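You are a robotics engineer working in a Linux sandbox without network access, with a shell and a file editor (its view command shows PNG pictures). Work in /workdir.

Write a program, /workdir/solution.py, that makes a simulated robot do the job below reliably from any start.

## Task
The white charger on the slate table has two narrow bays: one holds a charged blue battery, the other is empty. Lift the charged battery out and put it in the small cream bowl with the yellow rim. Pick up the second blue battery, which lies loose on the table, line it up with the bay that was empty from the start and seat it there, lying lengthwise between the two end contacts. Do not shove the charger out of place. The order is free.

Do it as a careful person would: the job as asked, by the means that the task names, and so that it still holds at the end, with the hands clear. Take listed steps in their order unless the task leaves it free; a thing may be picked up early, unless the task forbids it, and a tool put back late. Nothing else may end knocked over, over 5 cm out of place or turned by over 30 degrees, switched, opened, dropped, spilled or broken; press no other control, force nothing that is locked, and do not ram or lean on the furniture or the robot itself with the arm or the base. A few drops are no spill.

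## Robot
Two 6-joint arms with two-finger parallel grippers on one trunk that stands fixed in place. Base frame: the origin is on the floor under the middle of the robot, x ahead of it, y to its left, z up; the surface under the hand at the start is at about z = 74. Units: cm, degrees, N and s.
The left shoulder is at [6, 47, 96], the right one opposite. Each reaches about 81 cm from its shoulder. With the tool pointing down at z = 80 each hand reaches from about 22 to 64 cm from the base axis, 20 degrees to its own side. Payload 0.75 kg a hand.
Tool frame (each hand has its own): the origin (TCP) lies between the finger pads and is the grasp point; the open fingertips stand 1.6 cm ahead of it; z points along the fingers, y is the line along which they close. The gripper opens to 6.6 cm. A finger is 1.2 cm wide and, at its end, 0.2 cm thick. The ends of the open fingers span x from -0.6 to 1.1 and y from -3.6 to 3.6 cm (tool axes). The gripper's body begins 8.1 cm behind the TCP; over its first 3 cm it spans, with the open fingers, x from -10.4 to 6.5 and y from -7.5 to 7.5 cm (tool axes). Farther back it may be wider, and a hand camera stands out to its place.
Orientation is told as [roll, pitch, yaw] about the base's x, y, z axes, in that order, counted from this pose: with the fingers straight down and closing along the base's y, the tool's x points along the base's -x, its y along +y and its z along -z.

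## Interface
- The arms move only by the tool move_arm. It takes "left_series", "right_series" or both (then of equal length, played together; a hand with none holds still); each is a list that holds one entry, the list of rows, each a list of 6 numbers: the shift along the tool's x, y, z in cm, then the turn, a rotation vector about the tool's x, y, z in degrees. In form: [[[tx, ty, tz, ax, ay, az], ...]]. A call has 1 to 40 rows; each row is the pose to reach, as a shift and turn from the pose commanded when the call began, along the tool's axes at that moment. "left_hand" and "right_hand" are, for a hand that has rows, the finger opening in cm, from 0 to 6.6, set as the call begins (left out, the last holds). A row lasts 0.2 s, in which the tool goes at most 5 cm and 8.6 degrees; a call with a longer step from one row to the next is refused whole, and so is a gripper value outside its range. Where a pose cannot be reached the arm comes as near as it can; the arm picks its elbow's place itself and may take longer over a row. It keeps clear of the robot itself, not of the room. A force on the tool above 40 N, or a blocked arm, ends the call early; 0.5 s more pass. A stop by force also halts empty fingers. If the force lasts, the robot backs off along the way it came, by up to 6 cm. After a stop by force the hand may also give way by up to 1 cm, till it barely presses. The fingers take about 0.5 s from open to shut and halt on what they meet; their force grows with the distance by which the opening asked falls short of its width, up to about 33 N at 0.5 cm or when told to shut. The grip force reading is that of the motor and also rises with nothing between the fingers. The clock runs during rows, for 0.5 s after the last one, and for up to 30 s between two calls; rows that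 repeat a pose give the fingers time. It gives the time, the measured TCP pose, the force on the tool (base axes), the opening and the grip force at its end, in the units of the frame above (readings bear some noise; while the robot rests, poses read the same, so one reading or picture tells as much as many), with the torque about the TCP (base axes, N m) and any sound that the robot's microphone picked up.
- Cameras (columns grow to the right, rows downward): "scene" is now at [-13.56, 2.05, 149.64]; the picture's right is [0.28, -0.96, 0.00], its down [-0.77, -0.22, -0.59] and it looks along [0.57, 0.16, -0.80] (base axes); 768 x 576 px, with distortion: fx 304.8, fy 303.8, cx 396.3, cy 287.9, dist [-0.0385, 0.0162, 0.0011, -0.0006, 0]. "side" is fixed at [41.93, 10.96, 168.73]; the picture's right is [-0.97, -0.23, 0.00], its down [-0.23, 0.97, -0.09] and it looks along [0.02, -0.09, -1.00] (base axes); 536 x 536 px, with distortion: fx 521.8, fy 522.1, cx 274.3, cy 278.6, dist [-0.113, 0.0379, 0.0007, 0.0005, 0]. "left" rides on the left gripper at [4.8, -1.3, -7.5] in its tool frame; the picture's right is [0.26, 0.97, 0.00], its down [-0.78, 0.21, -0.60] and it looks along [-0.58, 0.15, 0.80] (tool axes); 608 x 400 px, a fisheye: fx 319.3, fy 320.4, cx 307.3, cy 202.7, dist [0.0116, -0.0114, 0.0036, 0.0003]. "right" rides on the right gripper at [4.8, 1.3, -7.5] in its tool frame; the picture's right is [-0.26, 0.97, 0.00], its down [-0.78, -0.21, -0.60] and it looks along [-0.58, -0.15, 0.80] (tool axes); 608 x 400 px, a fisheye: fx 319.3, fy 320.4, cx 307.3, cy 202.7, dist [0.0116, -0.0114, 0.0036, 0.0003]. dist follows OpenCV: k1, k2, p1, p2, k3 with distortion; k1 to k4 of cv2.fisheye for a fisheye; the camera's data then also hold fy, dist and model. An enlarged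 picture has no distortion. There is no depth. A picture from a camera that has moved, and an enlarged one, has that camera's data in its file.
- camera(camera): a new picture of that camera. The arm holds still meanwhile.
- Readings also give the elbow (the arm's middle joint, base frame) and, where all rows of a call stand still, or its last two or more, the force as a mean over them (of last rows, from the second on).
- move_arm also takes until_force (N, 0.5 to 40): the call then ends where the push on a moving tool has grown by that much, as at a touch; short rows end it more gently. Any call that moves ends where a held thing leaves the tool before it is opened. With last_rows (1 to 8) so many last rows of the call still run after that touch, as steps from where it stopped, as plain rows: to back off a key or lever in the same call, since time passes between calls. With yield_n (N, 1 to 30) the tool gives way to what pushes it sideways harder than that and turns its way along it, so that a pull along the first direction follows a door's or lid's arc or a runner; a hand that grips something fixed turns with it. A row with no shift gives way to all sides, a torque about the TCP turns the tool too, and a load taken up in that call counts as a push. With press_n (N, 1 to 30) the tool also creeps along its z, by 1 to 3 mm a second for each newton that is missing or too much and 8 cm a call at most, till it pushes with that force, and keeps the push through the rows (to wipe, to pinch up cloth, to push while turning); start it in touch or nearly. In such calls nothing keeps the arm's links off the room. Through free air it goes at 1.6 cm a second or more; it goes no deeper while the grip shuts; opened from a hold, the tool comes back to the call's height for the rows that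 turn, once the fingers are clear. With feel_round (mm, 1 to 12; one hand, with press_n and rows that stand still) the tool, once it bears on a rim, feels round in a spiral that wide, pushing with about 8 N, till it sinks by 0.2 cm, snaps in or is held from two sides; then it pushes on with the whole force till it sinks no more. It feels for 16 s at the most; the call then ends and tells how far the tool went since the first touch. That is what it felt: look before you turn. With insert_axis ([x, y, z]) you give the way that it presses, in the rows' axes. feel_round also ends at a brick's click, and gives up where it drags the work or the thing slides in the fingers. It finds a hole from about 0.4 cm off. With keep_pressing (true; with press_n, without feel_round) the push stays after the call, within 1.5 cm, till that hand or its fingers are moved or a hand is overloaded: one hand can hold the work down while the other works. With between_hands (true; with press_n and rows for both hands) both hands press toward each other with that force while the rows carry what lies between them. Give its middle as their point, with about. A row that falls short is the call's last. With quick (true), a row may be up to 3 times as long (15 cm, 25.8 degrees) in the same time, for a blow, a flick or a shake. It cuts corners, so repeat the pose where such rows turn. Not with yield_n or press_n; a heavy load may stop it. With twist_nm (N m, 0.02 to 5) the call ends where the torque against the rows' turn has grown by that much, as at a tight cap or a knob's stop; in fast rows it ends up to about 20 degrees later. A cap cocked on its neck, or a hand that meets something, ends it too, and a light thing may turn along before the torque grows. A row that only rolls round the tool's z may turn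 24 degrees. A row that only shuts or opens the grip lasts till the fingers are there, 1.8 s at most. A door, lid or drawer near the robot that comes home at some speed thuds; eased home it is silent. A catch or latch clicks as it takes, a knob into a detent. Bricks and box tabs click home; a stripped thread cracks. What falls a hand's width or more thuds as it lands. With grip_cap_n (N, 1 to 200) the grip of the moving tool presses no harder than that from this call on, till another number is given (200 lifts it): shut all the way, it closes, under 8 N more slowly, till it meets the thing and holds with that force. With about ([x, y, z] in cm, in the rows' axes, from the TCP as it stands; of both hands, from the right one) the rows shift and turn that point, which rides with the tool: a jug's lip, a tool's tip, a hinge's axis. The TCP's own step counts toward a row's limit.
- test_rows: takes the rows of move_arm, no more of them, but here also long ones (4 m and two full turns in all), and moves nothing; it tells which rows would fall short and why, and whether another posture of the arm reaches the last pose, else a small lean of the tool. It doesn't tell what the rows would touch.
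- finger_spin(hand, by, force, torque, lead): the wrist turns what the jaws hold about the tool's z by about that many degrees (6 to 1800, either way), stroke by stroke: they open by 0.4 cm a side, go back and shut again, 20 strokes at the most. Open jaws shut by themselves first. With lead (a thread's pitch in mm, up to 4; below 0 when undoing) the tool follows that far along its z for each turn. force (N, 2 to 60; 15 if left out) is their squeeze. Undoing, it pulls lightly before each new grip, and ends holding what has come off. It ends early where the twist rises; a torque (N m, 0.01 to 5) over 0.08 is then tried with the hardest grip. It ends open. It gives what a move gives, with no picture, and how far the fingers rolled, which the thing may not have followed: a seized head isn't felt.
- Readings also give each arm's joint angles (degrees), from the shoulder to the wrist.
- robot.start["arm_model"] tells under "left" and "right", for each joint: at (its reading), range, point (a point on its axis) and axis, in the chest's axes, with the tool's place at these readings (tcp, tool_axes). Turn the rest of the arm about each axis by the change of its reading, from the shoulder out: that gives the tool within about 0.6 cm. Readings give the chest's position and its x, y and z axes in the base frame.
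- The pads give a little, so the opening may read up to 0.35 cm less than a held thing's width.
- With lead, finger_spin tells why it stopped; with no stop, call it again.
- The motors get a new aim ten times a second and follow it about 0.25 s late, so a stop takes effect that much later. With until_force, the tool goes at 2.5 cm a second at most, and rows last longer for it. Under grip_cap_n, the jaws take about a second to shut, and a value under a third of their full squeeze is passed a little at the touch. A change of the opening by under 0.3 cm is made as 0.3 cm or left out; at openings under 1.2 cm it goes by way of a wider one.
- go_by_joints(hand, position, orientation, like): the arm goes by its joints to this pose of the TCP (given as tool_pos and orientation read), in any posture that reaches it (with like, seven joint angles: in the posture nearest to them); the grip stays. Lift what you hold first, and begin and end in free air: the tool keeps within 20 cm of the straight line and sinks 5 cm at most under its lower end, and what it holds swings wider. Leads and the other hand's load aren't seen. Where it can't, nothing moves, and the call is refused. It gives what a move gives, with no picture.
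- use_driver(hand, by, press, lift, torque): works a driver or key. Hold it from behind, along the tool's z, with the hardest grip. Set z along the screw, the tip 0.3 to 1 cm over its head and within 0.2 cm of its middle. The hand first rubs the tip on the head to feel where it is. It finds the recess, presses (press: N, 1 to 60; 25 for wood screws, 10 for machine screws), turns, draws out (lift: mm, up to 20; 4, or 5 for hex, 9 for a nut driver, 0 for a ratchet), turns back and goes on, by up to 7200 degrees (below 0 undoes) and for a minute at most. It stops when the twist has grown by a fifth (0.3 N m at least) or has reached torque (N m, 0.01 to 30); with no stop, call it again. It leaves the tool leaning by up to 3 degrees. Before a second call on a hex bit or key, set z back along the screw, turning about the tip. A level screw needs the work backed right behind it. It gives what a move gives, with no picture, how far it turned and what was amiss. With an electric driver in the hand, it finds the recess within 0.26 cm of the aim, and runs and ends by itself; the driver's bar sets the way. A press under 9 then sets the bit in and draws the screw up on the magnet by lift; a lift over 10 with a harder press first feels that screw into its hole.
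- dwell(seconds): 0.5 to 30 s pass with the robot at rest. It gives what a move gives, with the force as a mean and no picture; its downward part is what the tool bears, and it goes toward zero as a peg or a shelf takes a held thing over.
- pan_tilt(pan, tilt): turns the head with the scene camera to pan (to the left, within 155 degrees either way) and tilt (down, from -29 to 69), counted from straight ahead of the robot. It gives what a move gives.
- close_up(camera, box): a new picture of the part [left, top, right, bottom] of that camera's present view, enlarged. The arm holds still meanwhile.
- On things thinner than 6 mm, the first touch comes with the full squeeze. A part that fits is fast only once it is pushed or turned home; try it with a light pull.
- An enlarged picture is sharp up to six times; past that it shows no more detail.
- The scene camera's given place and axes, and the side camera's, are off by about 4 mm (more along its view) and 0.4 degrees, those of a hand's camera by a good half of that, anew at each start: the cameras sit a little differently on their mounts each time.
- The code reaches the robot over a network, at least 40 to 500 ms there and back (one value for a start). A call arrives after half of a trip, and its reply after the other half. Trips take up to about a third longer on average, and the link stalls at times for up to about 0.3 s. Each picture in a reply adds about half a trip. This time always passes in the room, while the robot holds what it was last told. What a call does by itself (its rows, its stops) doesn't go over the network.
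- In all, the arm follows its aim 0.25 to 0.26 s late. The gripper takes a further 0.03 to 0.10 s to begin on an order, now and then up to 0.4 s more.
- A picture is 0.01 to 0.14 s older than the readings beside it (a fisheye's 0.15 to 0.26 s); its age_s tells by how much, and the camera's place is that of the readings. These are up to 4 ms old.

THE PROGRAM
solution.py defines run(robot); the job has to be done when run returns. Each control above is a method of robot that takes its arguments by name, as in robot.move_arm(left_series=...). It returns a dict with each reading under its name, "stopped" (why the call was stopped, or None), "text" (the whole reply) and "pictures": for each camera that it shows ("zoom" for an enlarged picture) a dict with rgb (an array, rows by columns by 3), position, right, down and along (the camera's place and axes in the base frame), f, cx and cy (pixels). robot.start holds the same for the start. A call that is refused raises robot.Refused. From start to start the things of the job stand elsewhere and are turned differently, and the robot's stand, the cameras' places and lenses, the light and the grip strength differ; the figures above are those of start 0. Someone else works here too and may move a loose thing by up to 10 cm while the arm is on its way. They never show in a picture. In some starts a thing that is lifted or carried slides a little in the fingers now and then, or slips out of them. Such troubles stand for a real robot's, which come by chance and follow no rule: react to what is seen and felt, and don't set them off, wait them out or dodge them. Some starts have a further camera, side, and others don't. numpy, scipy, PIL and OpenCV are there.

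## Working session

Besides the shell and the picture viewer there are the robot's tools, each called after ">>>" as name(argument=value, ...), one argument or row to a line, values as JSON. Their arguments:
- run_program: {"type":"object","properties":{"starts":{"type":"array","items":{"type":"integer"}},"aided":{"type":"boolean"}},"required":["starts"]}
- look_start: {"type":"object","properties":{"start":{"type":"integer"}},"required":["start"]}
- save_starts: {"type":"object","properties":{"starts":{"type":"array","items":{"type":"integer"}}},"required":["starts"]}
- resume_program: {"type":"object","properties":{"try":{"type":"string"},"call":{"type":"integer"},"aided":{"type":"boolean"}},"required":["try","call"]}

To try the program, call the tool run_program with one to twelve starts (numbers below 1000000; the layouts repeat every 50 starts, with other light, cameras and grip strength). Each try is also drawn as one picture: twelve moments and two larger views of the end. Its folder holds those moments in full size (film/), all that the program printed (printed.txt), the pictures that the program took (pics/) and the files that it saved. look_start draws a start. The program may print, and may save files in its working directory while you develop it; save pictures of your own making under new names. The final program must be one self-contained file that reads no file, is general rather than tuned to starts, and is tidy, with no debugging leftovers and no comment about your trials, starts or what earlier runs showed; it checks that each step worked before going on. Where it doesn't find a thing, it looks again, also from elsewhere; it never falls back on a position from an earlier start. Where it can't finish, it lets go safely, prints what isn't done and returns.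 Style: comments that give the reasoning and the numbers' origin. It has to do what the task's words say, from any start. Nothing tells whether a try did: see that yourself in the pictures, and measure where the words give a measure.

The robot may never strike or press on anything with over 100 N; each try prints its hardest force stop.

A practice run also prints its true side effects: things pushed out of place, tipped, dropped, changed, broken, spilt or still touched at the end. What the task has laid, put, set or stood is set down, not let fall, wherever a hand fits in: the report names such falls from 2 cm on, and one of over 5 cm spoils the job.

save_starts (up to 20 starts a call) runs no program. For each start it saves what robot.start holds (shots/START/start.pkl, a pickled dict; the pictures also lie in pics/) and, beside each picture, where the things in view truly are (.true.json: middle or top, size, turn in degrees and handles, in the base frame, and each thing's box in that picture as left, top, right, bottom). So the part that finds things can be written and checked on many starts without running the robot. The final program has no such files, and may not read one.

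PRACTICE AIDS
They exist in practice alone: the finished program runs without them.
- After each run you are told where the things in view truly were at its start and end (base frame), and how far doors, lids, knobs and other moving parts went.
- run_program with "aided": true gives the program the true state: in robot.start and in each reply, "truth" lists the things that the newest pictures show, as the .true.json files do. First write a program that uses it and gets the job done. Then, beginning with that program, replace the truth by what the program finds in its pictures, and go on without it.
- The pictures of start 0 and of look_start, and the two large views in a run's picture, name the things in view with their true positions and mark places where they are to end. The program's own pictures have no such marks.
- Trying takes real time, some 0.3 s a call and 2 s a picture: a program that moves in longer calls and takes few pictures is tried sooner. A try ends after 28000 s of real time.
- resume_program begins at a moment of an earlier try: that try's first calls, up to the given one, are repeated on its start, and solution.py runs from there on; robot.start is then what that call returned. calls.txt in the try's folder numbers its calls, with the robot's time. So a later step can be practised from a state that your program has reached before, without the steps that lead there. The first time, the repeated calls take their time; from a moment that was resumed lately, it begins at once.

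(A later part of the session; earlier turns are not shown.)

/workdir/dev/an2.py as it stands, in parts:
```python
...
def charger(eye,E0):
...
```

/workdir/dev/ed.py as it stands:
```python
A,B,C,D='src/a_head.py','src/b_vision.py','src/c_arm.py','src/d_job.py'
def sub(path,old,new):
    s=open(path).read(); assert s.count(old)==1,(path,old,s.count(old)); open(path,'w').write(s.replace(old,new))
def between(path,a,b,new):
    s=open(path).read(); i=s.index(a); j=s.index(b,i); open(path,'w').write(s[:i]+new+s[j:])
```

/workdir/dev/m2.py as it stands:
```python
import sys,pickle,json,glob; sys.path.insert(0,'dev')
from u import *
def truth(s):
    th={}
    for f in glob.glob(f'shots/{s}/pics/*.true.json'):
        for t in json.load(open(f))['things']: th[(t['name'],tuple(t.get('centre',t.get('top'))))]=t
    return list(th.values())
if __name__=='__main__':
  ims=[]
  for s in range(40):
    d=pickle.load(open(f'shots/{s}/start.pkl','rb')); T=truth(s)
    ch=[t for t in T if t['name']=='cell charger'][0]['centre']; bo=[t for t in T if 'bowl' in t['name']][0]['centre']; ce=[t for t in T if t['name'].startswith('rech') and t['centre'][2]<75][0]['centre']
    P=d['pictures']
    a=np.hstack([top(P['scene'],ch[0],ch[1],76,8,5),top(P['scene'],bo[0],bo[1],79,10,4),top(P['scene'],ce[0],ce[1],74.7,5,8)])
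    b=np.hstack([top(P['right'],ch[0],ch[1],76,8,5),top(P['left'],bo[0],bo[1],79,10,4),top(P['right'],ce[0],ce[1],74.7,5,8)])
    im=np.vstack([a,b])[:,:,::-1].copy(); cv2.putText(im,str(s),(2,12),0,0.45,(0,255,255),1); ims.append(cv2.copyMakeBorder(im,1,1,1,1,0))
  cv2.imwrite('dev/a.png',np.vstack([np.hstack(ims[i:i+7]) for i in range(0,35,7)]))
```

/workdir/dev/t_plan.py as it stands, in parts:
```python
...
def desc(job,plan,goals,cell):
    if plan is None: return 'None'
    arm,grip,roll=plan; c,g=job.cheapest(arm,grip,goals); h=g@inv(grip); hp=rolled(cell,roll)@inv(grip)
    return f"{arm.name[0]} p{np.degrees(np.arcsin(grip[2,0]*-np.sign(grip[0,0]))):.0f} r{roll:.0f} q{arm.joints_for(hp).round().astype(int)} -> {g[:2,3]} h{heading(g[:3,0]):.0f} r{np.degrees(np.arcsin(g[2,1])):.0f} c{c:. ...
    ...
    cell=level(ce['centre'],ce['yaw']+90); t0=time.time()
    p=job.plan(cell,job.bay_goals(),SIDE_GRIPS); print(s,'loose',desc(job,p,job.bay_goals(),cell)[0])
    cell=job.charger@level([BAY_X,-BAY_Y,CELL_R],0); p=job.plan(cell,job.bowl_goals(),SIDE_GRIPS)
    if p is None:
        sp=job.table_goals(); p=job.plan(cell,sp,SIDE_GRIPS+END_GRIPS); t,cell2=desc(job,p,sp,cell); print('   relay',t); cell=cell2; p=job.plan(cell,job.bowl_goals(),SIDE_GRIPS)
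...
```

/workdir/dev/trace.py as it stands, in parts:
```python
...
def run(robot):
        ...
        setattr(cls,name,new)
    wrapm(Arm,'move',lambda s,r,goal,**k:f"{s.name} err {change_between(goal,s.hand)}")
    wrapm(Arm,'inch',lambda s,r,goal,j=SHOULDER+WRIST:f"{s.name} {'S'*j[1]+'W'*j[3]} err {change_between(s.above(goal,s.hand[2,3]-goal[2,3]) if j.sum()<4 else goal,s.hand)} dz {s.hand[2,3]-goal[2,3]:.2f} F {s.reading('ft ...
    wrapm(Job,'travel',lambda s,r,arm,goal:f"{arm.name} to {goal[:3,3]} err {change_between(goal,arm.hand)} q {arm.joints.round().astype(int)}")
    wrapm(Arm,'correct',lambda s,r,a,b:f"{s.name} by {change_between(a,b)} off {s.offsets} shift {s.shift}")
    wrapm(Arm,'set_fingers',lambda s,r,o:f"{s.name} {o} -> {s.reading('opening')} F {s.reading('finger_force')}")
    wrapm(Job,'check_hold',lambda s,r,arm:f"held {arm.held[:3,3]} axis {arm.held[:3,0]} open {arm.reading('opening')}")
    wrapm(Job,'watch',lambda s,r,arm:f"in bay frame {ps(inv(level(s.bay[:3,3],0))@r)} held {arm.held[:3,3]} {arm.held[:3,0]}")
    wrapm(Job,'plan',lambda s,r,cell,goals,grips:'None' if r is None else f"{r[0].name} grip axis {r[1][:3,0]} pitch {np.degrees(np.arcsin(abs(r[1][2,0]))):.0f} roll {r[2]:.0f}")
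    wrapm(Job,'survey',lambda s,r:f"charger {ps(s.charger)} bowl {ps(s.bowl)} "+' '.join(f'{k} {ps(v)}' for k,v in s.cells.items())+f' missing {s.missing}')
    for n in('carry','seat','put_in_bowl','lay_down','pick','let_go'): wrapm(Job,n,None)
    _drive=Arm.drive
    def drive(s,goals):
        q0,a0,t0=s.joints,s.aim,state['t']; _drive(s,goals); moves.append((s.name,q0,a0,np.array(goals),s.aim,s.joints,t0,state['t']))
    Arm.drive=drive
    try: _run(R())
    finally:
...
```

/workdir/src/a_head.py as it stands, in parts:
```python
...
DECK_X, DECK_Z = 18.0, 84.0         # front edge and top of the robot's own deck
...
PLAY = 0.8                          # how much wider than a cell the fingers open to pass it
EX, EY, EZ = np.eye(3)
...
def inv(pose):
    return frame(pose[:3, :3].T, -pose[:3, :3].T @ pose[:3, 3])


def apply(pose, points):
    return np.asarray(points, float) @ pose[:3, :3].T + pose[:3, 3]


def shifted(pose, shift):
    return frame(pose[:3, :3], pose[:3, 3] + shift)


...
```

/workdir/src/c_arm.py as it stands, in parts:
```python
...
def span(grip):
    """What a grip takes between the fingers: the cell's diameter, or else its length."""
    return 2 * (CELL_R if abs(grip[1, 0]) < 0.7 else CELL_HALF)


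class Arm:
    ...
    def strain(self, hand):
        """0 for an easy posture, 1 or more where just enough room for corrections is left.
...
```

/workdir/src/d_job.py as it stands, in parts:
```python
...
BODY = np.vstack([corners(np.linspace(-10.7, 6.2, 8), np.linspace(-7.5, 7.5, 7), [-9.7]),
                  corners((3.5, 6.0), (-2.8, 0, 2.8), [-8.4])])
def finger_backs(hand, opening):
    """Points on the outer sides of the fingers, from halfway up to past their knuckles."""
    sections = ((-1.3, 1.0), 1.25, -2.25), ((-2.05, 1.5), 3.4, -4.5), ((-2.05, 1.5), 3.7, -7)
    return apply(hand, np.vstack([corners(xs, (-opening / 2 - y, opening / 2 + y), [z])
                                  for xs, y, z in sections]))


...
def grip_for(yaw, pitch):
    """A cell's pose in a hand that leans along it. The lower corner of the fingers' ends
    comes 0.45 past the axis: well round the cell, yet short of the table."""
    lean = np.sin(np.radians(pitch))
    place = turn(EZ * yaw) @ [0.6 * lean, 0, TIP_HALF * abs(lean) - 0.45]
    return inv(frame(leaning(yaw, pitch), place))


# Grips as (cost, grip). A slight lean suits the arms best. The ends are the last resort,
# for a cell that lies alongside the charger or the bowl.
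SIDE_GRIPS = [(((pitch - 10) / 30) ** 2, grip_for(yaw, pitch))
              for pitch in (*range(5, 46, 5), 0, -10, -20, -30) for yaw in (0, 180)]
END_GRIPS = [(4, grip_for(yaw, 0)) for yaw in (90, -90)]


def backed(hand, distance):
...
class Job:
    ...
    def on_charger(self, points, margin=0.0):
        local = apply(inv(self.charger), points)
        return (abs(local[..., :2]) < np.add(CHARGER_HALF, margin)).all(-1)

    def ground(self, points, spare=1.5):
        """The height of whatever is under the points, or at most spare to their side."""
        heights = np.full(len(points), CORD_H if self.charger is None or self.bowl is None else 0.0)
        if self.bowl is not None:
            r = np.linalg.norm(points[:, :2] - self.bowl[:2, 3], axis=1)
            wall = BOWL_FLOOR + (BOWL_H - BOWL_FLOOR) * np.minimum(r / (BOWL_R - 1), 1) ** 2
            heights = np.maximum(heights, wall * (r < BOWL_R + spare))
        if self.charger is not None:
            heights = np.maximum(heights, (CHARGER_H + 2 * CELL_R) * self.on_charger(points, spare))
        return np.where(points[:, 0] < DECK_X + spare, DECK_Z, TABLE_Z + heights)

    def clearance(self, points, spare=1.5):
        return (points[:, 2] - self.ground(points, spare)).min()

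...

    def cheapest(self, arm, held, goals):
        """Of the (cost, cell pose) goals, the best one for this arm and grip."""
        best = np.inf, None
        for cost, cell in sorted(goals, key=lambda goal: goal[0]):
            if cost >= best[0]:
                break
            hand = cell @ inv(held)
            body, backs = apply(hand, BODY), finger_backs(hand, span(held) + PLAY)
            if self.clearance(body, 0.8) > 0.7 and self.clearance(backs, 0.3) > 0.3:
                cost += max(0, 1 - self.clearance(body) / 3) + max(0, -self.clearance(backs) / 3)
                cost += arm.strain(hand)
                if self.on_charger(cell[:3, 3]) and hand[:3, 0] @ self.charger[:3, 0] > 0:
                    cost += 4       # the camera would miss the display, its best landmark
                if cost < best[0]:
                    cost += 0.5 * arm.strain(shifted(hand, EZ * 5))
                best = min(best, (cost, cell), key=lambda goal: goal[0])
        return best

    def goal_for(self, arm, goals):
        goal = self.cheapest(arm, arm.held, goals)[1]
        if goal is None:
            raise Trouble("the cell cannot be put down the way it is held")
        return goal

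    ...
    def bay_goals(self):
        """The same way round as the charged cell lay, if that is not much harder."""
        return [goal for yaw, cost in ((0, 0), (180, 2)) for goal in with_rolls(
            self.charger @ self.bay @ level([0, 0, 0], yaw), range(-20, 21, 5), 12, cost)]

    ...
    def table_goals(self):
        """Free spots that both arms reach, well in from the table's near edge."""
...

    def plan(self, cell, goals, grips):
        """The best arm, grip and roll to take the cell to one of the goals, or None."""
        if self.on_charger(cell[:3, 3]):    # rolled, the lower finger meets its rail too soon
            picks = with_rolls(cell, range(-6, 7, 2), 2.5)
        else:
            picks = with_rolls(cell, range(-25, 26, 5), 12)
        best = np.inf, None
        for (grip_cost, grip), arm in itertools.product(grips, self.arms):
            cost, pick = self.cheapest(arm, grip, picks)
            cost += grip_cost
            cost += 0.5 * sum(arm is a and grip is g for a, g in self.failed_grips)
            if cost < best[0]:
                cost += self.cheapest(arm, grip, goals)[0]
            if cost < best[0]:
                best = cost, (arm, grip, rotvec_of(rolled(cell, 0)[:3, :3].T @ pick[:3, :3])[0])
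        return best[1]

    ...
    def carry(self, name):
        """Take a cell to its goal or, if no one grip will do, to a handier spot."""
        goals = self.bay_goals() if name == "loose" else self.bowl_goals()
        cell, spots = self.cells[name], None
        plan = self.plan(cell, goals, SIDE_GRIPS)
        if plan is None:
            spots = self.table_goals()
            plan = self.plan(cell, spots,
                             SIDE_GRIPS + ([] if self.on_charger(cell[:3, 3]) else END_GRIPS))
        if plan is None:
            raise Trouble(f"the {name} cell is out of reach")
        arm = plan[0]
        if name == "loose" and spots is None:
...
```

```bash
cd /workdir && cat > /tmp/e.py <<'E'
exec(open('dev/ed.py').read())
sub(D,"points[:, 0] < DECK_X + spare,","points[:, 0] < DECK_X + max(spare, 0.5),")
between(D,'    def cheapest(self','    def goal_for','''    def tightness(self, hand, opening):
        """The cost of little room beside the fingers. They may, at worst, brush a thing."""
        backs = finger_backs(hand, opening)
        for spare, cost in (1.5, 0), (1.1, 0.3), (0.7, 1.2), (0.3, 3), (-0.6, LAST_RESORT):
            if self.clearance(backs, spare) > 0.3:
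                return cost
        return np.inf

    def cheapest(self, arm, held, goals):
        """Of the (cost, cell pose) goals, the best one for this arm and grip."""
        best = np.inf, None
        for cost, cell in sorted(goals, key=lambda goal: goal[0]):
            if cost >= best[0]:
                break
            hand = cell @ inv(held)
            room = self.clearance(apply(hand, BODY))
            cost += max(0, 1 - room / 3) if room > 0.7 else np.inf
            if not self.on_charger(cell[:3, 3]):
                cost += self.tightness(hand, span(held) + PLAY)
            elif hand[:3, 0] @ self.charger[:3, 0] > 0:
                cost += 4       # the camera would miss the display, its best landmark
            for height, weight in (0, 1), (5, 0.5):
                if cost < best[0]:
                    cost += weight * arm.strain(shifted(hand, EZ * height))
            best = min(best, (cost, cell), key=lambda goal: goal[0])
        return best

''')
sub(D,'''END_GRIPS = [(4, grip_for(yaw, 0)) for yaw in (90, -90)]
''','''END_GRIPS = [(4, grip_for(yaw, 0)) for yaw in (90, -90)]
LAST_RESORT = 30        # more than all ordinary costs together
''')
sub(D,"The ends are the last resort,\n# for a cell","The ends serve\n# for a cell")
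sub(D,"def plan(self, cell, goals, grips):","def plan(self, cell, goals, grips, limit=np.inf):")
sub(D,'''        best = np.inf, None
        for (grip_cost''','''        best = limit, None
        for (grip_cost''')
sub(D,"plan = self.plan(cell, goals, SIDE_GRIPS)","plan = self.plan(cell, goals, SIDE_GRIPS, LAST_RESORT)")
E
python3 /tmp/e.py; sed -i 's/lambda s,r,cell,goals,grips:/lambda s,r,cell,goals,*a:/' dev/trace.py; sed -i 's/,SIDE_GRIPS)/,SIDE_GRIPS,LAST_RESORT)/g' dev/t_mvd.py dev/t_adj.py dev/t_plan.py
python3 - <<'E'
s=open('/workdir/dev/t_plan.py').read()
s=s.replace("print(s,'loose',desc(job,p,job.bay_goals(),cell)[0])","""print(s,'loose',desc(job,p,job.bay_goals(),cell)[0])
    if p is None:
        sp=job.table_goals(); p=job.plan(cell,sp,SIDE_GRIPS); t,cell=desc(job,p,sp,cell); print('   relay',t); p=job.plan(cell,job.bay_goals(),SIDE_GRIPS,LAST_RESORT); print('   bay',desc(job,p,job.bay_goals(),cell)[0])""")
open('/workdir/dev/t_plan.py','w').write(s)
E
(python3 dev/t_adj.py 15 1 2 > /tmp/o1.txt & python3 dev/t_plan.py 0 2 4 14 18 21 25 34 36 38 3 > /tmp/o2.txt; wait); cat /tmp/o1.txt /tmp/o2.txt | cut -c1-180
```

```text
15 relay [30.  0.] bowl [37.0, 17.4] chg [44.6, -5.0]
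   bowl [30.1 10.5] via lE p0 r0 | l p-10 r10 | l p15 r10 | l p5 r0 | l p15 r10 | l p15 r10
   bowl [33.6  8.2] l p5 r20 | l p-10 r10 | l p-10 r15 | l p5 r0 | l p15 r10 | l p15 r10
   bowl [37.9  7.6] l p5 r20 | l p0 r15 | l p-10 r15 | l p5 r0 | l p15 r10 | l p15 r10
   bowl [34.   9.1] via lE p0 r5 | via r p25 r15 | via r p35 r5 | l p0 r0 | via l p35 r25 | via l p45 r0
   gap 0 via rE p0 r20 | via rE p0 r20 | via rE p0 r-20 | via rE p0 r-20 | via lE p0 r-15 | r p25 r0 | r p25 r20 | r p25 r20
   gap 0.5 via rE p0 r15 | via rE p0 r15 | via rE p0 r-15 | via rE p0 r-15 | via lE p0 r-15 | r p20 r0 | r p20 r5 | r p30 r15
   gap 1.2 r p0 r20 | r p0 r20 | r p0 r-20 | r p0 r-20 | l p10 r-25 | r p20 r0 | r p15 r0 | r p20 r5
1 relay [30.  0.] bowl [35.8, 13.7] chg [44.6, -5.0]
   bowl [26.6 10.3] via lE p0 r-10 | via l p10 r-5 | via l p5 r-15 | l p10 r0 | via l p-10 r0 | l p-10 r25
   bowl [28.9  6.8] via lE p0 r-5 | via r p35 r10 | l p20 r-5 | l p-0 r-5 | l p5 r20 | l p10 r15
   bowl [32.4  4.5] l p5 r20 | l p-10 r10 | l p-10 r15 | l p5 r0 | l p15 r10 | l p15 r10
   bowl [36.7  3.9] via lE p0 r0 | l p0 r15 | l p0 r20 | l p5 r0 | l p-10 r10 | l p20 r-5
   bowl [27.5 10.7] via lE p0 r-5 | via NONE | via NONE | l p15 r0 | via NONE | via l p0 r15
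   bowl [29.6  7.5] via lE p0 r0 | via r p30 r5 | via l p35 r0 | l p-0 r0 | via l p10 r20 | via l p5 r5
   bowl [32.8  5.4] via lE p0 r5 | via r p20 r10 | via r p35 r0 | l p0 r0 | via l p35 r25 | via l p45 r0
   bowl [36.6  4.9] via lE p0 r5 | via r p15 r15 | via r p30 r10 | l p0 r0 | via l p30 r5 | via l p35 r-5
   gap 0 via rE p0 r20 | via rE p0 r20 | via rE p0 r-20 | via rE p0 r-20 | via lE p0 r-15 | r p20 r0 | r p25 r20 | r p25 r20
   gap 0.5 via rE p0 r15 | via rE p0 r15 | via rE p0 r-15 | via rE p0 r-15 | via lE p0 r-15 | r p20 r0 | r p20 r5 | r p30 r15
   gap 1.2 r p0 r20 | r p0 r20 | r p0 r-20 | r p0 r-20 | l p10 r-25 | r p20 r0 | r p15 r0 | r p20 r5
2 relay [32. -4.] bowl [37.5, 9.5] chg [54.6, -5.0]
   bowl [28.3  6.1] via lE p0 r0 | via r p10 r0 | l p20 r-25 | l p-0 r0 | via r p15 r5 | l p5 r15
   bowl [30.6  2.6] via rE p0 r5 | l p-10 r10 | l p15 r10 | l p5 r0 | l p15 r10 | l p15 r10
   bowl [34.1  0.3] l p15 r25 | l p0 r15 | l p0 r20 | l p5 r0 | l p20 r10 | l p20 r-5
   bowl [38.4 -0.3] via r p5 r20 | r p20 r10 | r p20 r10 | l p10 r0 | r p20 r10 | l p-10 r-15
   bowl [29.2  6.5] via lE p0 r0 | via r p30 r5 | via r p20 r-20 | l p10 r-5 | via NONE | via l p5 r5
   bowl [31.3  3.3] via rE p0 r5 | via r p30 r5 | via r p35 r-5 | l p10 r0 | via r p30 r5 | via l p30 r10
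   bowl [34.5  1.2] via rE p0 r5 | via r p35 r25 | via r p45 r0 | l p0 r0 | via l p30 r5 | via l p35 r-5
   bowl [38.3  0.7] via rE p0 r10 | via r p35 r25 | via r p30 r10 | l p0 r5 | via r p20 r10 | via r p30 r10
   gap 0 via rE p0 r20 | via NONE | via rE p0 r-15 | via rE p0 r-20 | via NONE | r p40 r0 | r p35 r10 | r p20 r25
   gap 0.5 via rE p0 r20 | via r p20 r20 | via rE p0 r-15 | via rE p0 r-15 | via NONE | r p40 r0 | r p35 r5 | r p20 r25
   gap 1.2 r p20 r25 | r p25 r25 | r p20 r-25 | r p15 r-25 | via l p10 r-25 | r p40 r0 | r p30 r5 | r p30 r10
0 loose r p35 r0 q[  19   56   65   41   59 -102] -> [51.2  2.2] h180 r-15 c4.3 q[ 53  58  57 -34  37  80]
   relay r p40 r0 q[ 54  57  60 -46  47  82] -> [30.  0.] h120 r0 c0.0 q[  49   46   89   57   46 -113]
   bowl l p5 r0 q[63 47 76  0 52  3] -> [48.9 20.9] h40 r0 c0.0 q[  30   46   77    5   59 -113] 2.1s
2 loose r p40 r0 q[ 23  51  79  56  30 -86] -> [56.1 -2.8] h0 r10 c1.2 q[ 48  58  59 -42  36  81]
   bowl r p20 r2 q[ 42  62  43 -14  59  48] -> [37.5  9.5] h60 r0 c4.7 q[61 62 46  0 52  1] 0.5s
4 loose r p40 r-5 q[ 48  33 121 -85  34 128] -> [51.2  2.2] h0 r10 c2.1 q[ 55  61  54 -43  42  86]
   relay r p40 r0 q[ 54  57  60 -46  47  82] -> [30.  0.] h120 r0 c0.0 q[  49   46   89   57   46 -112]
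   bowl l p5 r0 q[63 47 76  0 52  3] -> [34.  24.3] h40 r0 c0.0 q[  37   26  117    8   38 -110] 2.5s
14 loose r p35 r-5 q[ 42  56  64 -42  53 101] -> [51.2  2.2] h180 r-15 c4.4 q[ 53  58  57 -34  37  80]
   relay r p40 r0 q[ 54  57  60 -46  47  82] -> [30.  0.] h120 r0 c0.0 q[  49   46   89   57   46 -113]
   bowl l p5 r0 q[63 47 76  0 52  3] -> [36.6 18.9] h40 r0 c0.0 q[  40   32  104    7   44 -105] 2.2s
18 loose r p25 r0 q[30 43 87 -5 25 10] -> [51.2  2.2] h180 r-20 c5.9 q[ 49  58  55 -11  36  61]
   relay r p40 r0 q[ 54  57  60 -46  47  82] -> [30.  0.] h120 r0 c0.0 q[  49   46   89   57   46 -113]
   bowl l p5 r0 q[63 47 76  0 52  3] -> [45.9 20.9] h40 r0 c0.0 q[  31   41   86    6   54 -112] 2.1s
21 loose r p25 r0 q[ 35  51  72 -15  34  30] -> [51.1 -2.8] h180 r-10 c2.8 q[ 48  54  62 -18  42  62]
   relay r p25 r0 q[ 47  52  65 -25  48  62] -> [30.  0.] h120 r0 c0.0 q[ 54  45  84  33  45 -88]
   bowl l p5 r0 q[63 47 76  0 52  3] -> [43.4 16.7] h40 r0 c0.0 q[  37   42   85    6   54 -106] 2.1s
25 loose r p40 r-5 q[  54   32  122 -106   25  132] -> [51.2  2.2] h0 r10 c2.1 q[ 55  61  54 -43  42  86]
   relay r p40 r0 q[ 54  57  60 -46  47  82] -> [30.  0.] h120 r0 c0.0 q[  49   46   89   57   46 -113]
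   bowl l p5 r0 q[63 47 76  0 52  3] -> [45.3 20.5] h40 r0 c0.0 q[  32   41   87    6   54 -111] 2.3s
34 loose r p30 r0 q[ 52  49  77 -24  75 138] -> [46.2  2.2] h0 r10 c0.9 q[ 57  55  61 -30  43  78]
   bowl l p20 r-4 q[ 55  62  43 -16  61  62] -> [47.4 20.2] h40 r0 c0.6 q[ 41  42  87 -26  50  97] 0.8s
36 loose r p35 r-10 q[ 44  52  74  -3  90 158] -> [51.2  2.2] h0 r15 c2.3 q[ 53  58  57 -34  37  80]
   relay r p40 r0 q[ 54  57  60 -46  47  82] -> [30.  0.] h120 r0 c0.0 q[  49   46   89   57   46 -113]
   bowl l p5 r0 q[63 47 76  0 52  3] -> [35.2 16.3] h20 r0 c0.0 q[  45   34  101    6   47 -120] 2.3s
38 loose r p15 r-5 q[ 27  36  99  -4  60 152] -> [51.1 -7.8] h0 r5 c0.3 q[43 52 62 -8 52 48]
   bowl r p15 r0 q[ 41  49  69 -12  52  48] -> [34.8  4.9] h60 r0 c0.4 q[61 53 64  0 48  1] 0.7s
3 loose r p10 r0 q[  29   23  126   17   35 -119] -> [46.2 -7.8] h0 r0 c0.0 q[47 50 66 -9 58 51]
   bowl r p15 r0 q[ 45  42  82 -15  46  54] -> [27.2  7.5] h100 r0 c0.4 q[ 66  53  64  11  51 -40] 0.4s
```

```bash
cd /workdir && ls && wc -l src/*.py && cat src/a_head.py
```

```text
dev
lst.py
pics
runs
shots
solution.py
src
start0
  144 src/a_head.py
  458 src/b_vision.py
  246 src/c_arm.py
  607 src/d_job.py
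 1455 total
"""Swap the batteries ("cells") of a two-bay charger.

The head camera finds charger, bowl and cells to about a centimetre. All finer work
is done with the hand cameras, by fitting 3-D outlines of the known things to the
edges in a picture. One hand seats the loose cell while the other hand's camera
watches from the side; then the charged cell goes to the bowl, by way of the table
where no single arm reaches both. Every step is checked and, if need be, redone.

Units are cm and degrees. A pose is a 4 x 4 matrix in the base frame.
"""
import contextlib
import itertools

import cv2
import numpy as np
from scipy.ndimage import correlate1d, maximum_filter1d
from scipy.spatial import ConvexHull
from scipy.spatial.transform import Rotation

# ---- Sizes of the things, measured in enlarged pictures -----------------------------
TABLE_Z = 74.0                      # given with the robot
WORK_AREA = ((18, 76), (-48, 38))   # x and y range of the table that the arms can serve
DECK_X, DECK_Z = 18.0, 84.0         # front edge and top of the robot's own deck

# Cell frame: origin in the middle, x from the white end to the blue end.
CELL_R, CELL_HALF, BAND_X = 0.715, 2.45, -1.15

# Charger frame: origin in the middle of the top face, x from the display to the bays.
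CHARGER_HALF, CHARGER_H, EDGE_R = (5.85, 5.0), 2.0, 0.62
DISPLAY_X, DISPLAY_Y = (-4.85, -2.85), 2.25
LAMP_X, LAMP_Y, LAMP_R, LAMP_H = -3.85, 3.6, 0.39, 0.09
BAY_X, BAY_Y = 1.55, 2.2
BAY_HALF = (2.65, 0.85)             # inside: a cell has 0.2 of play each way lengthwise
WALL, RAIL_H, CONTACT_H = 0.3, 0.5, 1.2
CORD_H = 8.0                        # the cord arches this high behind the charger

BOWL_R, BOWL_H, BOWL_FLOOR = 7.4, 5.6, 0.5

# Hand frame: the tool's axes, with the origin midway between the fingers' ends.
TIP_IN_TOOL = (0.3, 0.0, 1.6)
TIP_HALF, TIP_THICK = 0.51, 0.16
WIDE_OPEN = 6.6
PLAY = 0.8                          # how much wider than a cell the fingers open to pass it

EX, EY, EZ = np.eye(3)
DOWN = np.diag([-1.0, 1.0, -1.0])   # tool axes at orientation [0, 0, 0]


class Trouble(Exception):
    """A step did not work. The job looks afresh and tries again."""


# ---- Geometry -----------------------------------------------------------------------
def unit(v):
    return v / (np.linalg.norm(v, axis=-1, keepdims=True) + 1e-12)


def turn(rotvec):
    return cv2.Rodrigues(np.radians(np.asarray(rotvec, float)))[0]


def rotvec_of(rotation):
    return Rotation.from_matrix(rotation).as_rotvec(degrees=True)


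def wrap(angle):
    return (angle + 180) % 360 - 180


def heading(v):
    return np.degrees(np.arctan2(v[1], v[0]))


def frame(rotation=np.eye(3), place=(0, 0, 0)):
    pose = np.eye(4)
    pose[:3, :3], pose[:3, 3] = rotation, place
    return pose


def level(place, yaw):
    return frame(turn(EZ * yaw), place)


def inv(pose):
    return frame(pose[:3, :3].T, -pose[:3, :3].T @ pose[:3, 3])


def apply(pose, points):
    return np.asarray(points, float) @ pose[:3, :3].T + pose[:3, 3]


def shifted(pose, shift):
    return frame(pose[:3, :3], pose[:3, 3] + shift)


def nudged(pose, change):
    """The pose shifted by change[:3] and turned about its own origin by change[3:]."""
    return frame(turn(change[3:]) @ pose[:3, :3], pose[:3, 3] + change[:3])


def change_between(pose, goal):
    """The change for which nudged(pose, change) is the goal."""
    return np.r_[goal[:3, 3] - pose[:3, 3], rotvec_of(goal[:3, :3] @ pose[:3, :3].T)]


def apart(a, b):
    """Distance between two poses as seen from above."""
    return np.linalg.norm(a[:2, 3] - b[:2, 3])


def rolled(cell, roll, up=EZ):
    """The same cell, its frame turned about the axis to stand upright and then by roll."""
    x = cell[:3, 0]
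    y = unit(np.cross(up, x))
    return frame(np.stack([x, y, np.cross(x, y)], 1) @ turn(EX * roll), cell[:3, 3])


def eased(rows):
    """Shares of a way that needs so many rows at full pace, slowing down to its end."""
    return np.sin(np.linspace(0, np.pi / 2, int(1.5 * rows) + 3)[1:])


def corners(*ranges):
    return np.array(list(itertools.product(*ranges)), float)


def solid(points):
    """A convex body, as the planes of its faces."""
    return ConvexHull(points).equations


def unhidden(points, eye, solids):
    """Which points can be seen from the eye, past the solids."""
    seen = np.ones(len(points), bool)
    for planes in solids:
        height = planes[:, :3] @ eye + planes[:, 3]
        slope = (points - eye) @ planes[:, :3].T
        crossing = -height / np.where(np.abs(slope) < 1e-9, 1e-9, slope)
        enters = np.where(slope < 0, crossing, 0).max(1)
        leaves = np.where(slope >= 0, crossing, 1).min(1)
        seen &= np.maximum(enters, 0) >= np.minimum(leaves, 1)
    return seen
```

```bash
cd /workdir && cat src/c_arm.py
```

```text
# ---- The arms -----------------------------------------------------------------------
JOINTS = [0, 1, 3, 4, 5, 6]     # waist, shoulder, elbow, forearm, wrist, roll
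SHOULDER, WRIST = np.array([[0, 1, 0, 0, 0, 0], [0, 0, 0, 1, 1, 1]])
TIP = frame(place=TIP_IN_TOOL)


def leaning(yaw, pitch):
    """Hand axes with the fingers pointing down, but leaning toward the yaw's direction."""
    return turn(EZ * yaw) @ turn(EY * -pitch) @ DOWN


def span(grip):
    """What a grip takes between the fingers: the cell's diameter, or else its length."""
    return 2 * (CELL_R if abs(grip[1, 0]) < 0.7 else CELL_HALF)


class Arm:
    """One arm with its camera. Two errors lie between a command and the fingers: friction
    makes each joint lag its aim, and each joint truly stands a little off its reading."""

    def __init__(self, robot, name, readings, both_arms):
        self.robot, self.name, self.readings, self.both_arms = robot, name, readings, both_arms
        self.side = 1 if name == "left" else -1
        model = readings["arm_model"][name]
        chest = frame(np.array(readings["chest axes"]).T, readings["chest position"])
        self.home = np.array(model["at"])[JOINTS]
        self.points = apply(chest, model["point"])[JOINTS]
        self.axes = unit(np.array(model["axis"])[JOINTS]) @ chest[:3, :3].T
        tool_axes = Rotation.from_matrix(np.array(model["tool_axes"]).T).as_matrix()
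        self.home_hand = chest @ frame(tool_axes, model["tcp"]) @ TIP
        self.low, self.high = np.array(model["range"])[JOINTS].T + [[2], [-2]]
        self.low[[2, 4]] = 30, 10   # elbow and wrist stay clear of their singular, straight poses
        self.offsets = np.zeros(6)          # true minus read angles
        self.shift = np.zeros(3)            # takes up the head camera's error
        self.calibrated = False
        self.aim, self.aim_known = self.joints + self.usual_lags(self.joints).mean(0), False
        self.held = None                    # pose of a held cell in the hand frame
        self.lens = readings["pictures"][name]
        self.camera = inv(self.hand) @ View(self.lens).pose

    def reading(self, key):
        return np.array(self.readings[f"{self.name}_{key}"])

    @property
    def joints(self):
        return self.reading("joint angles")[JOINTS]

    # -- kinematics
    def forward(self, angles):
        """The hand's pose, and how it changes per degree of each joint."""
        pose, points, axes = np.eye(4), [], []
        for point, axis, angle in zip(self.points, self.axes, angles - self.home):
            points.append(apply(pose, point))
            axes.append(pose[:3, :3] @ axis)
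            rotation = turn(axis * angle)
            pose = pose @ frame(rotation, point - rotation @ point)
        pose = pose @ self.home_hand
        return pose, np.hstack([np.radians(np.cross(axes, pose[:3, 3] - points)), axes]).T

    @property
    def slopes(self):
        return self.forward(self.joints + self.offsets)[1]

    def hand_at(self, joints):
        return shifted(self.forward(joints + self.offsets)[0], self.shift)

    def rounding(self):
        """Angles read to 0.1 degrees only, the tool's place to 0.1 mm: this is the rest."""
        return self.reading("tool_pos") - (self.forward(self.joints)[0] @ inv(TIP))[:3, 3]

    @property
    def hand(self):
        return shifted(self.hand_at(self.joints), self.rounding())

    def joints_for(self, hand, near=None):
        """The joint readings for a hand pose (Newton's method), or None if out of reach."""
        hand = shifted(hand, -self.shift)
        wrist = apply(hand @ inv(self.home_hand), self.points[4])
        if np.linalg.norm(wrist - self.points[1]) > 60:         # 60.6 with a straight elbow
            return None
        angles = (self.home if near is None else near) + self.offsets
        for _ in range(30):
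            pose, slopes = self.forward(angles)
            step = np.linalg.lstsq(slopes, change_between(pose, hand), rcond=None)[0]
            angles = wrap(angles + step * min(1, 30 / (abs(step).max() + 1e-9)))
            angles[[2, 4]] = np.maximum(angles[[2, 4]], (20, 5))
            if abs(step).max() < 0.03:
                joints = angles - self.offsets
                return joints if ((joints > self.low) & (joints < self.high)).all() else None
        return None

    def strain(self, hand):
        """0 for an easy posture, 1 or more where just enough room for corrections is left.
        The elbow counts most: near full stretch, moves and force readings get erratic."""
        joints = self.joints_for(hand)
        if joints is None:
            return np.inf
        room = np.minimum(joints - self.low, self.high - joints) - [5, 2, 8, 5, 6, 12]
        if room.min() < 0:
            return np.inf
        return np.maximum(1 - room / [20, 8, 27, 90, 25, 40], 0) ** 2 @ [1, 1, 5, 1, 1, 1]

    def correct(self, seen, true):
        """A thing that seemed to be at one pose is at another, and so is the hand. The
        blame is shared by how far off each part usually is: the wrist's joints most."""
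        goal = true @ inv(seen) @ self.hand
        doubt = np.array([0.6, 0.5, 0.5, 2.5, 2.5, 2.5, 0.6, 0.6, 0.3])
        for _ in range(3):
            slopes = np.hstack([self.slopes, np.eye(6, 3)])
            step = doubt * (np.linalg.pinv(slopes * doubt) @ change_between(self.hand, goal))
            self.offsets, self.shift = self.offsets + step[:6], self.shift + step[6:]

    # -- moving
    def usual_lags(self, joints):
        """Aim minus angle for falling and for rising angles, measured in small steps.
        Shoulder and elbow also sag, and the shoulder's friction grows with its load."""
        reach = np.linalg.norm((self.forward(joints)[0][:3, 3] - self.points[1])[:2])
        return np.array([[-0.15, -0.2 - 0.049 * reach, -0.75, -0.2, -0.25, -0.22],
                         [0.15, 0.25 - 0.011 * reach, 0.05, 0.2, 0.2, 0.22]])

    def send(self, aims, **options):
        """Command joint aims as rows, split up to keep under 5 cm and 8.6 degrees a row."""
        def tool(aim):
            return self.forward(aim)[0] @ inv(TIP)

        steps = [self.aim]
        for aim in aims:
            change = change_between(tool(steps[-1]), tool(aim))
            extra = int(max(np.linalg.norm(change[:3]) / 4.4, np.linalg.norm(change[3:]) / 7.6))
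            steps += list(np.linspace(steps[-1], aim, extra + 2)[1:])
        for first in range(1, len(steps), 40):
            origin, part = inv(tool(self.aim)), steps[first:first + 40]
            rows = [change_between(np.eye(4), origin @ tool(aim)).tolist() for aim in part]
            reply = self.robot.move_arm(**{f"{self.name}_series": [rows]}, **options)
            self.readings.update(reply)
            self.aim = part[-1]
            if reply["stopped"] or abs(self.aim - self.joints).max() > 8:
                for arm in self.both_arms:      # a stop sets both aims to the readings
                    arm.aim, arm.aim_known = arm.joints, False
                raise Trouble(f"the {self.name} arm was stopped: {reply['stopped']}")

    def drive(self, goals):
        """Go through joint readings, one a row, with each aim ahead by the joint's lag.
        A joint that is stuck beyond its usual lag keeps half the excess, to come free.
        One that is to stand still gets none, or the others' motion would shake it loose."""
        joints, aims = self.joints, []
        still = (abs(np.array(goals) - joints) <= 0.04).all(0)
        lags = np.where(still, self.usual_lags(joints).mean(0), self.aim - joints)
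        for goal in goals:
            moves = abs(goal - joints) > 0.04
            falling, rising = self.usual_lags(goal)
            needed = np.where(goal > joints, np.maximum(rising, (rising + lags) / 2),
                              np.minimum(falling, (falling + lags) / 2))
            lags, joints = np.where(moves, needed, lags), np.where(moves, goal, joints)
            aims.append(joints + lags)
        self.send(aims + 2 * aims[-1:])     # two more rows to come to rest

    def follow(self, hands):
        goals, rounding = [self.joints], self.rounding()
        for hand in hands:
            goals.append(self.joints_for(shifted(hand, -rounding), goals[-1]))
            if goals[-1] is None:
                raise Trouble(f"the {self.name} arm cannot reach along its way")
        self.drive(goals[1:])

    def move(self, goal, pace=0.6):
        """A straight move of at most pace cm a row."""
        start = self.hand
        change = change_between(start, goal)
        length = max(np.linalg.norm(change[:3]), np.linalg.norm(change[3:]) / 4)
        self.follow([nudged(start, change * share) for share in eased(length / pace)])

    def inch(self, goal, joints=SHOULDER + WRIST):
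        """A short move, or only some joints' part in it. Waist and elbow, whose friction
        would blur it, stand still, at the price of a slight tilt."""
        used, served, step = [1, 3, 4, 5], [0, 1, 2, 5], np.zeros(6)
        step[used] = np.linalg.solve(self.slopes[np.ix_(served, used)],
                                     change_between(self.hand, goal)[served])
        step *= joints
        self.drive([self.joints + step * share for share in eased(abs(step).max() / 0.6)])

    def above(self, goal, height):
        """The pose from which the shoulder alone brings the hand down to the goal. That is
        the surest way down, as the wrist's joints stick and slip by 0.7 mm or so."""
        return nudged(goal, self.slopes[:, 1] / self.slopes[2, 1] * height)

    def is_above(self, goal, along, across):
        """Whether that way would end within so much of the goal, along and across the cell."""
        miss = change_between(self.above(goal, self.hand[2, 3] - goal[2, 3]), self.hand)
        x, y, _ = miss[:3] @ turn(EZ * heading(goal[:3, 0]))
        return abs(x) < along and abs(y) < across and abs(miss[5]) < 1.5

    def line_up(self, goal, along, across):
        for _ in range(6):
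            if self.is_above(goal, along, across):
                break
            self.inch(goal, WRIST)

    def settle_aim(self):
        """Rows are relative to the last aim, which is unknown at first and after a stop.
        One absolute move, on the spot and in free air, makes it known."""
        if not self.aim_known:
            tool = self.forward(self.aim)[0] @ inv(TIP)
            angles = Rotation.from_matrix(tool[:3, :3] @ DOWN).as_euler("xyz", degrees=True)
            self.readings.update(self.robot.go_by_joints(
                hand=self.name, position=tool[:3, 3].tolist(), orientation=angles.tolist(),
                like=self.reading("joint angles").tolist()))
            self.aim_known = True

    def set_fingers(self, opening):
        self.send([self.aim], **{f"{self.name}_hand": opening})

    def loosen(self):
        self.held = None
        self.set_fingers(min(max(self.reading("opening"), 2 * CELL_R) + PLAY, WIDE_OPEN))

    def holds(self):
        """Whether the fingers are shut on the cell; the pads give by up to 0.35."""
        return self.held is not None and -0.55 < self.reading("opening") - span(self.held) < 0.35

    def note_hold(self, cell):
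        self.held = rolled(inv(self.hand) @ cell, 0, up=-EZ)

    # -- seeing
    def solids(self):
        """The fingers. Their pads give, so on a cell they stand wider than they read."""
        return finger_solids(self.hand, max(self.reading("opening"), 2 * CELL_R + 0.02))

    def look(self, zoom_on=None):
        """A new view from the hand, enlarged on the given points if there are any."""
        pose = self.hand @ self.camera
        if zoom_on is None:
            picture = self.robot.camera(camera=self.name)["pictures"][self.name]
        else:
            box = View(self.lens, pose).box_round(zoom_on, square=True)
            picture = self.robot.close_up(camera=self.name, box=box)["pictures"]["zoom"]
        return View(picture, pose, self.solids())

    def calibrate_camera(self):
        """The camera sits some 2 mm off its given place. Its view of the fingers tells how."""
        view = self.look()
        view.solids = []
        hand, hits, _ = fit([view], finger_outline, self.hand, [0.2, 0.2, 0.25, 0.3, 0.3, 0.3], 0.8)
        if hits >= 50:
            self.camera = inv(hand) @ view.pose
        return hits >= 50
```

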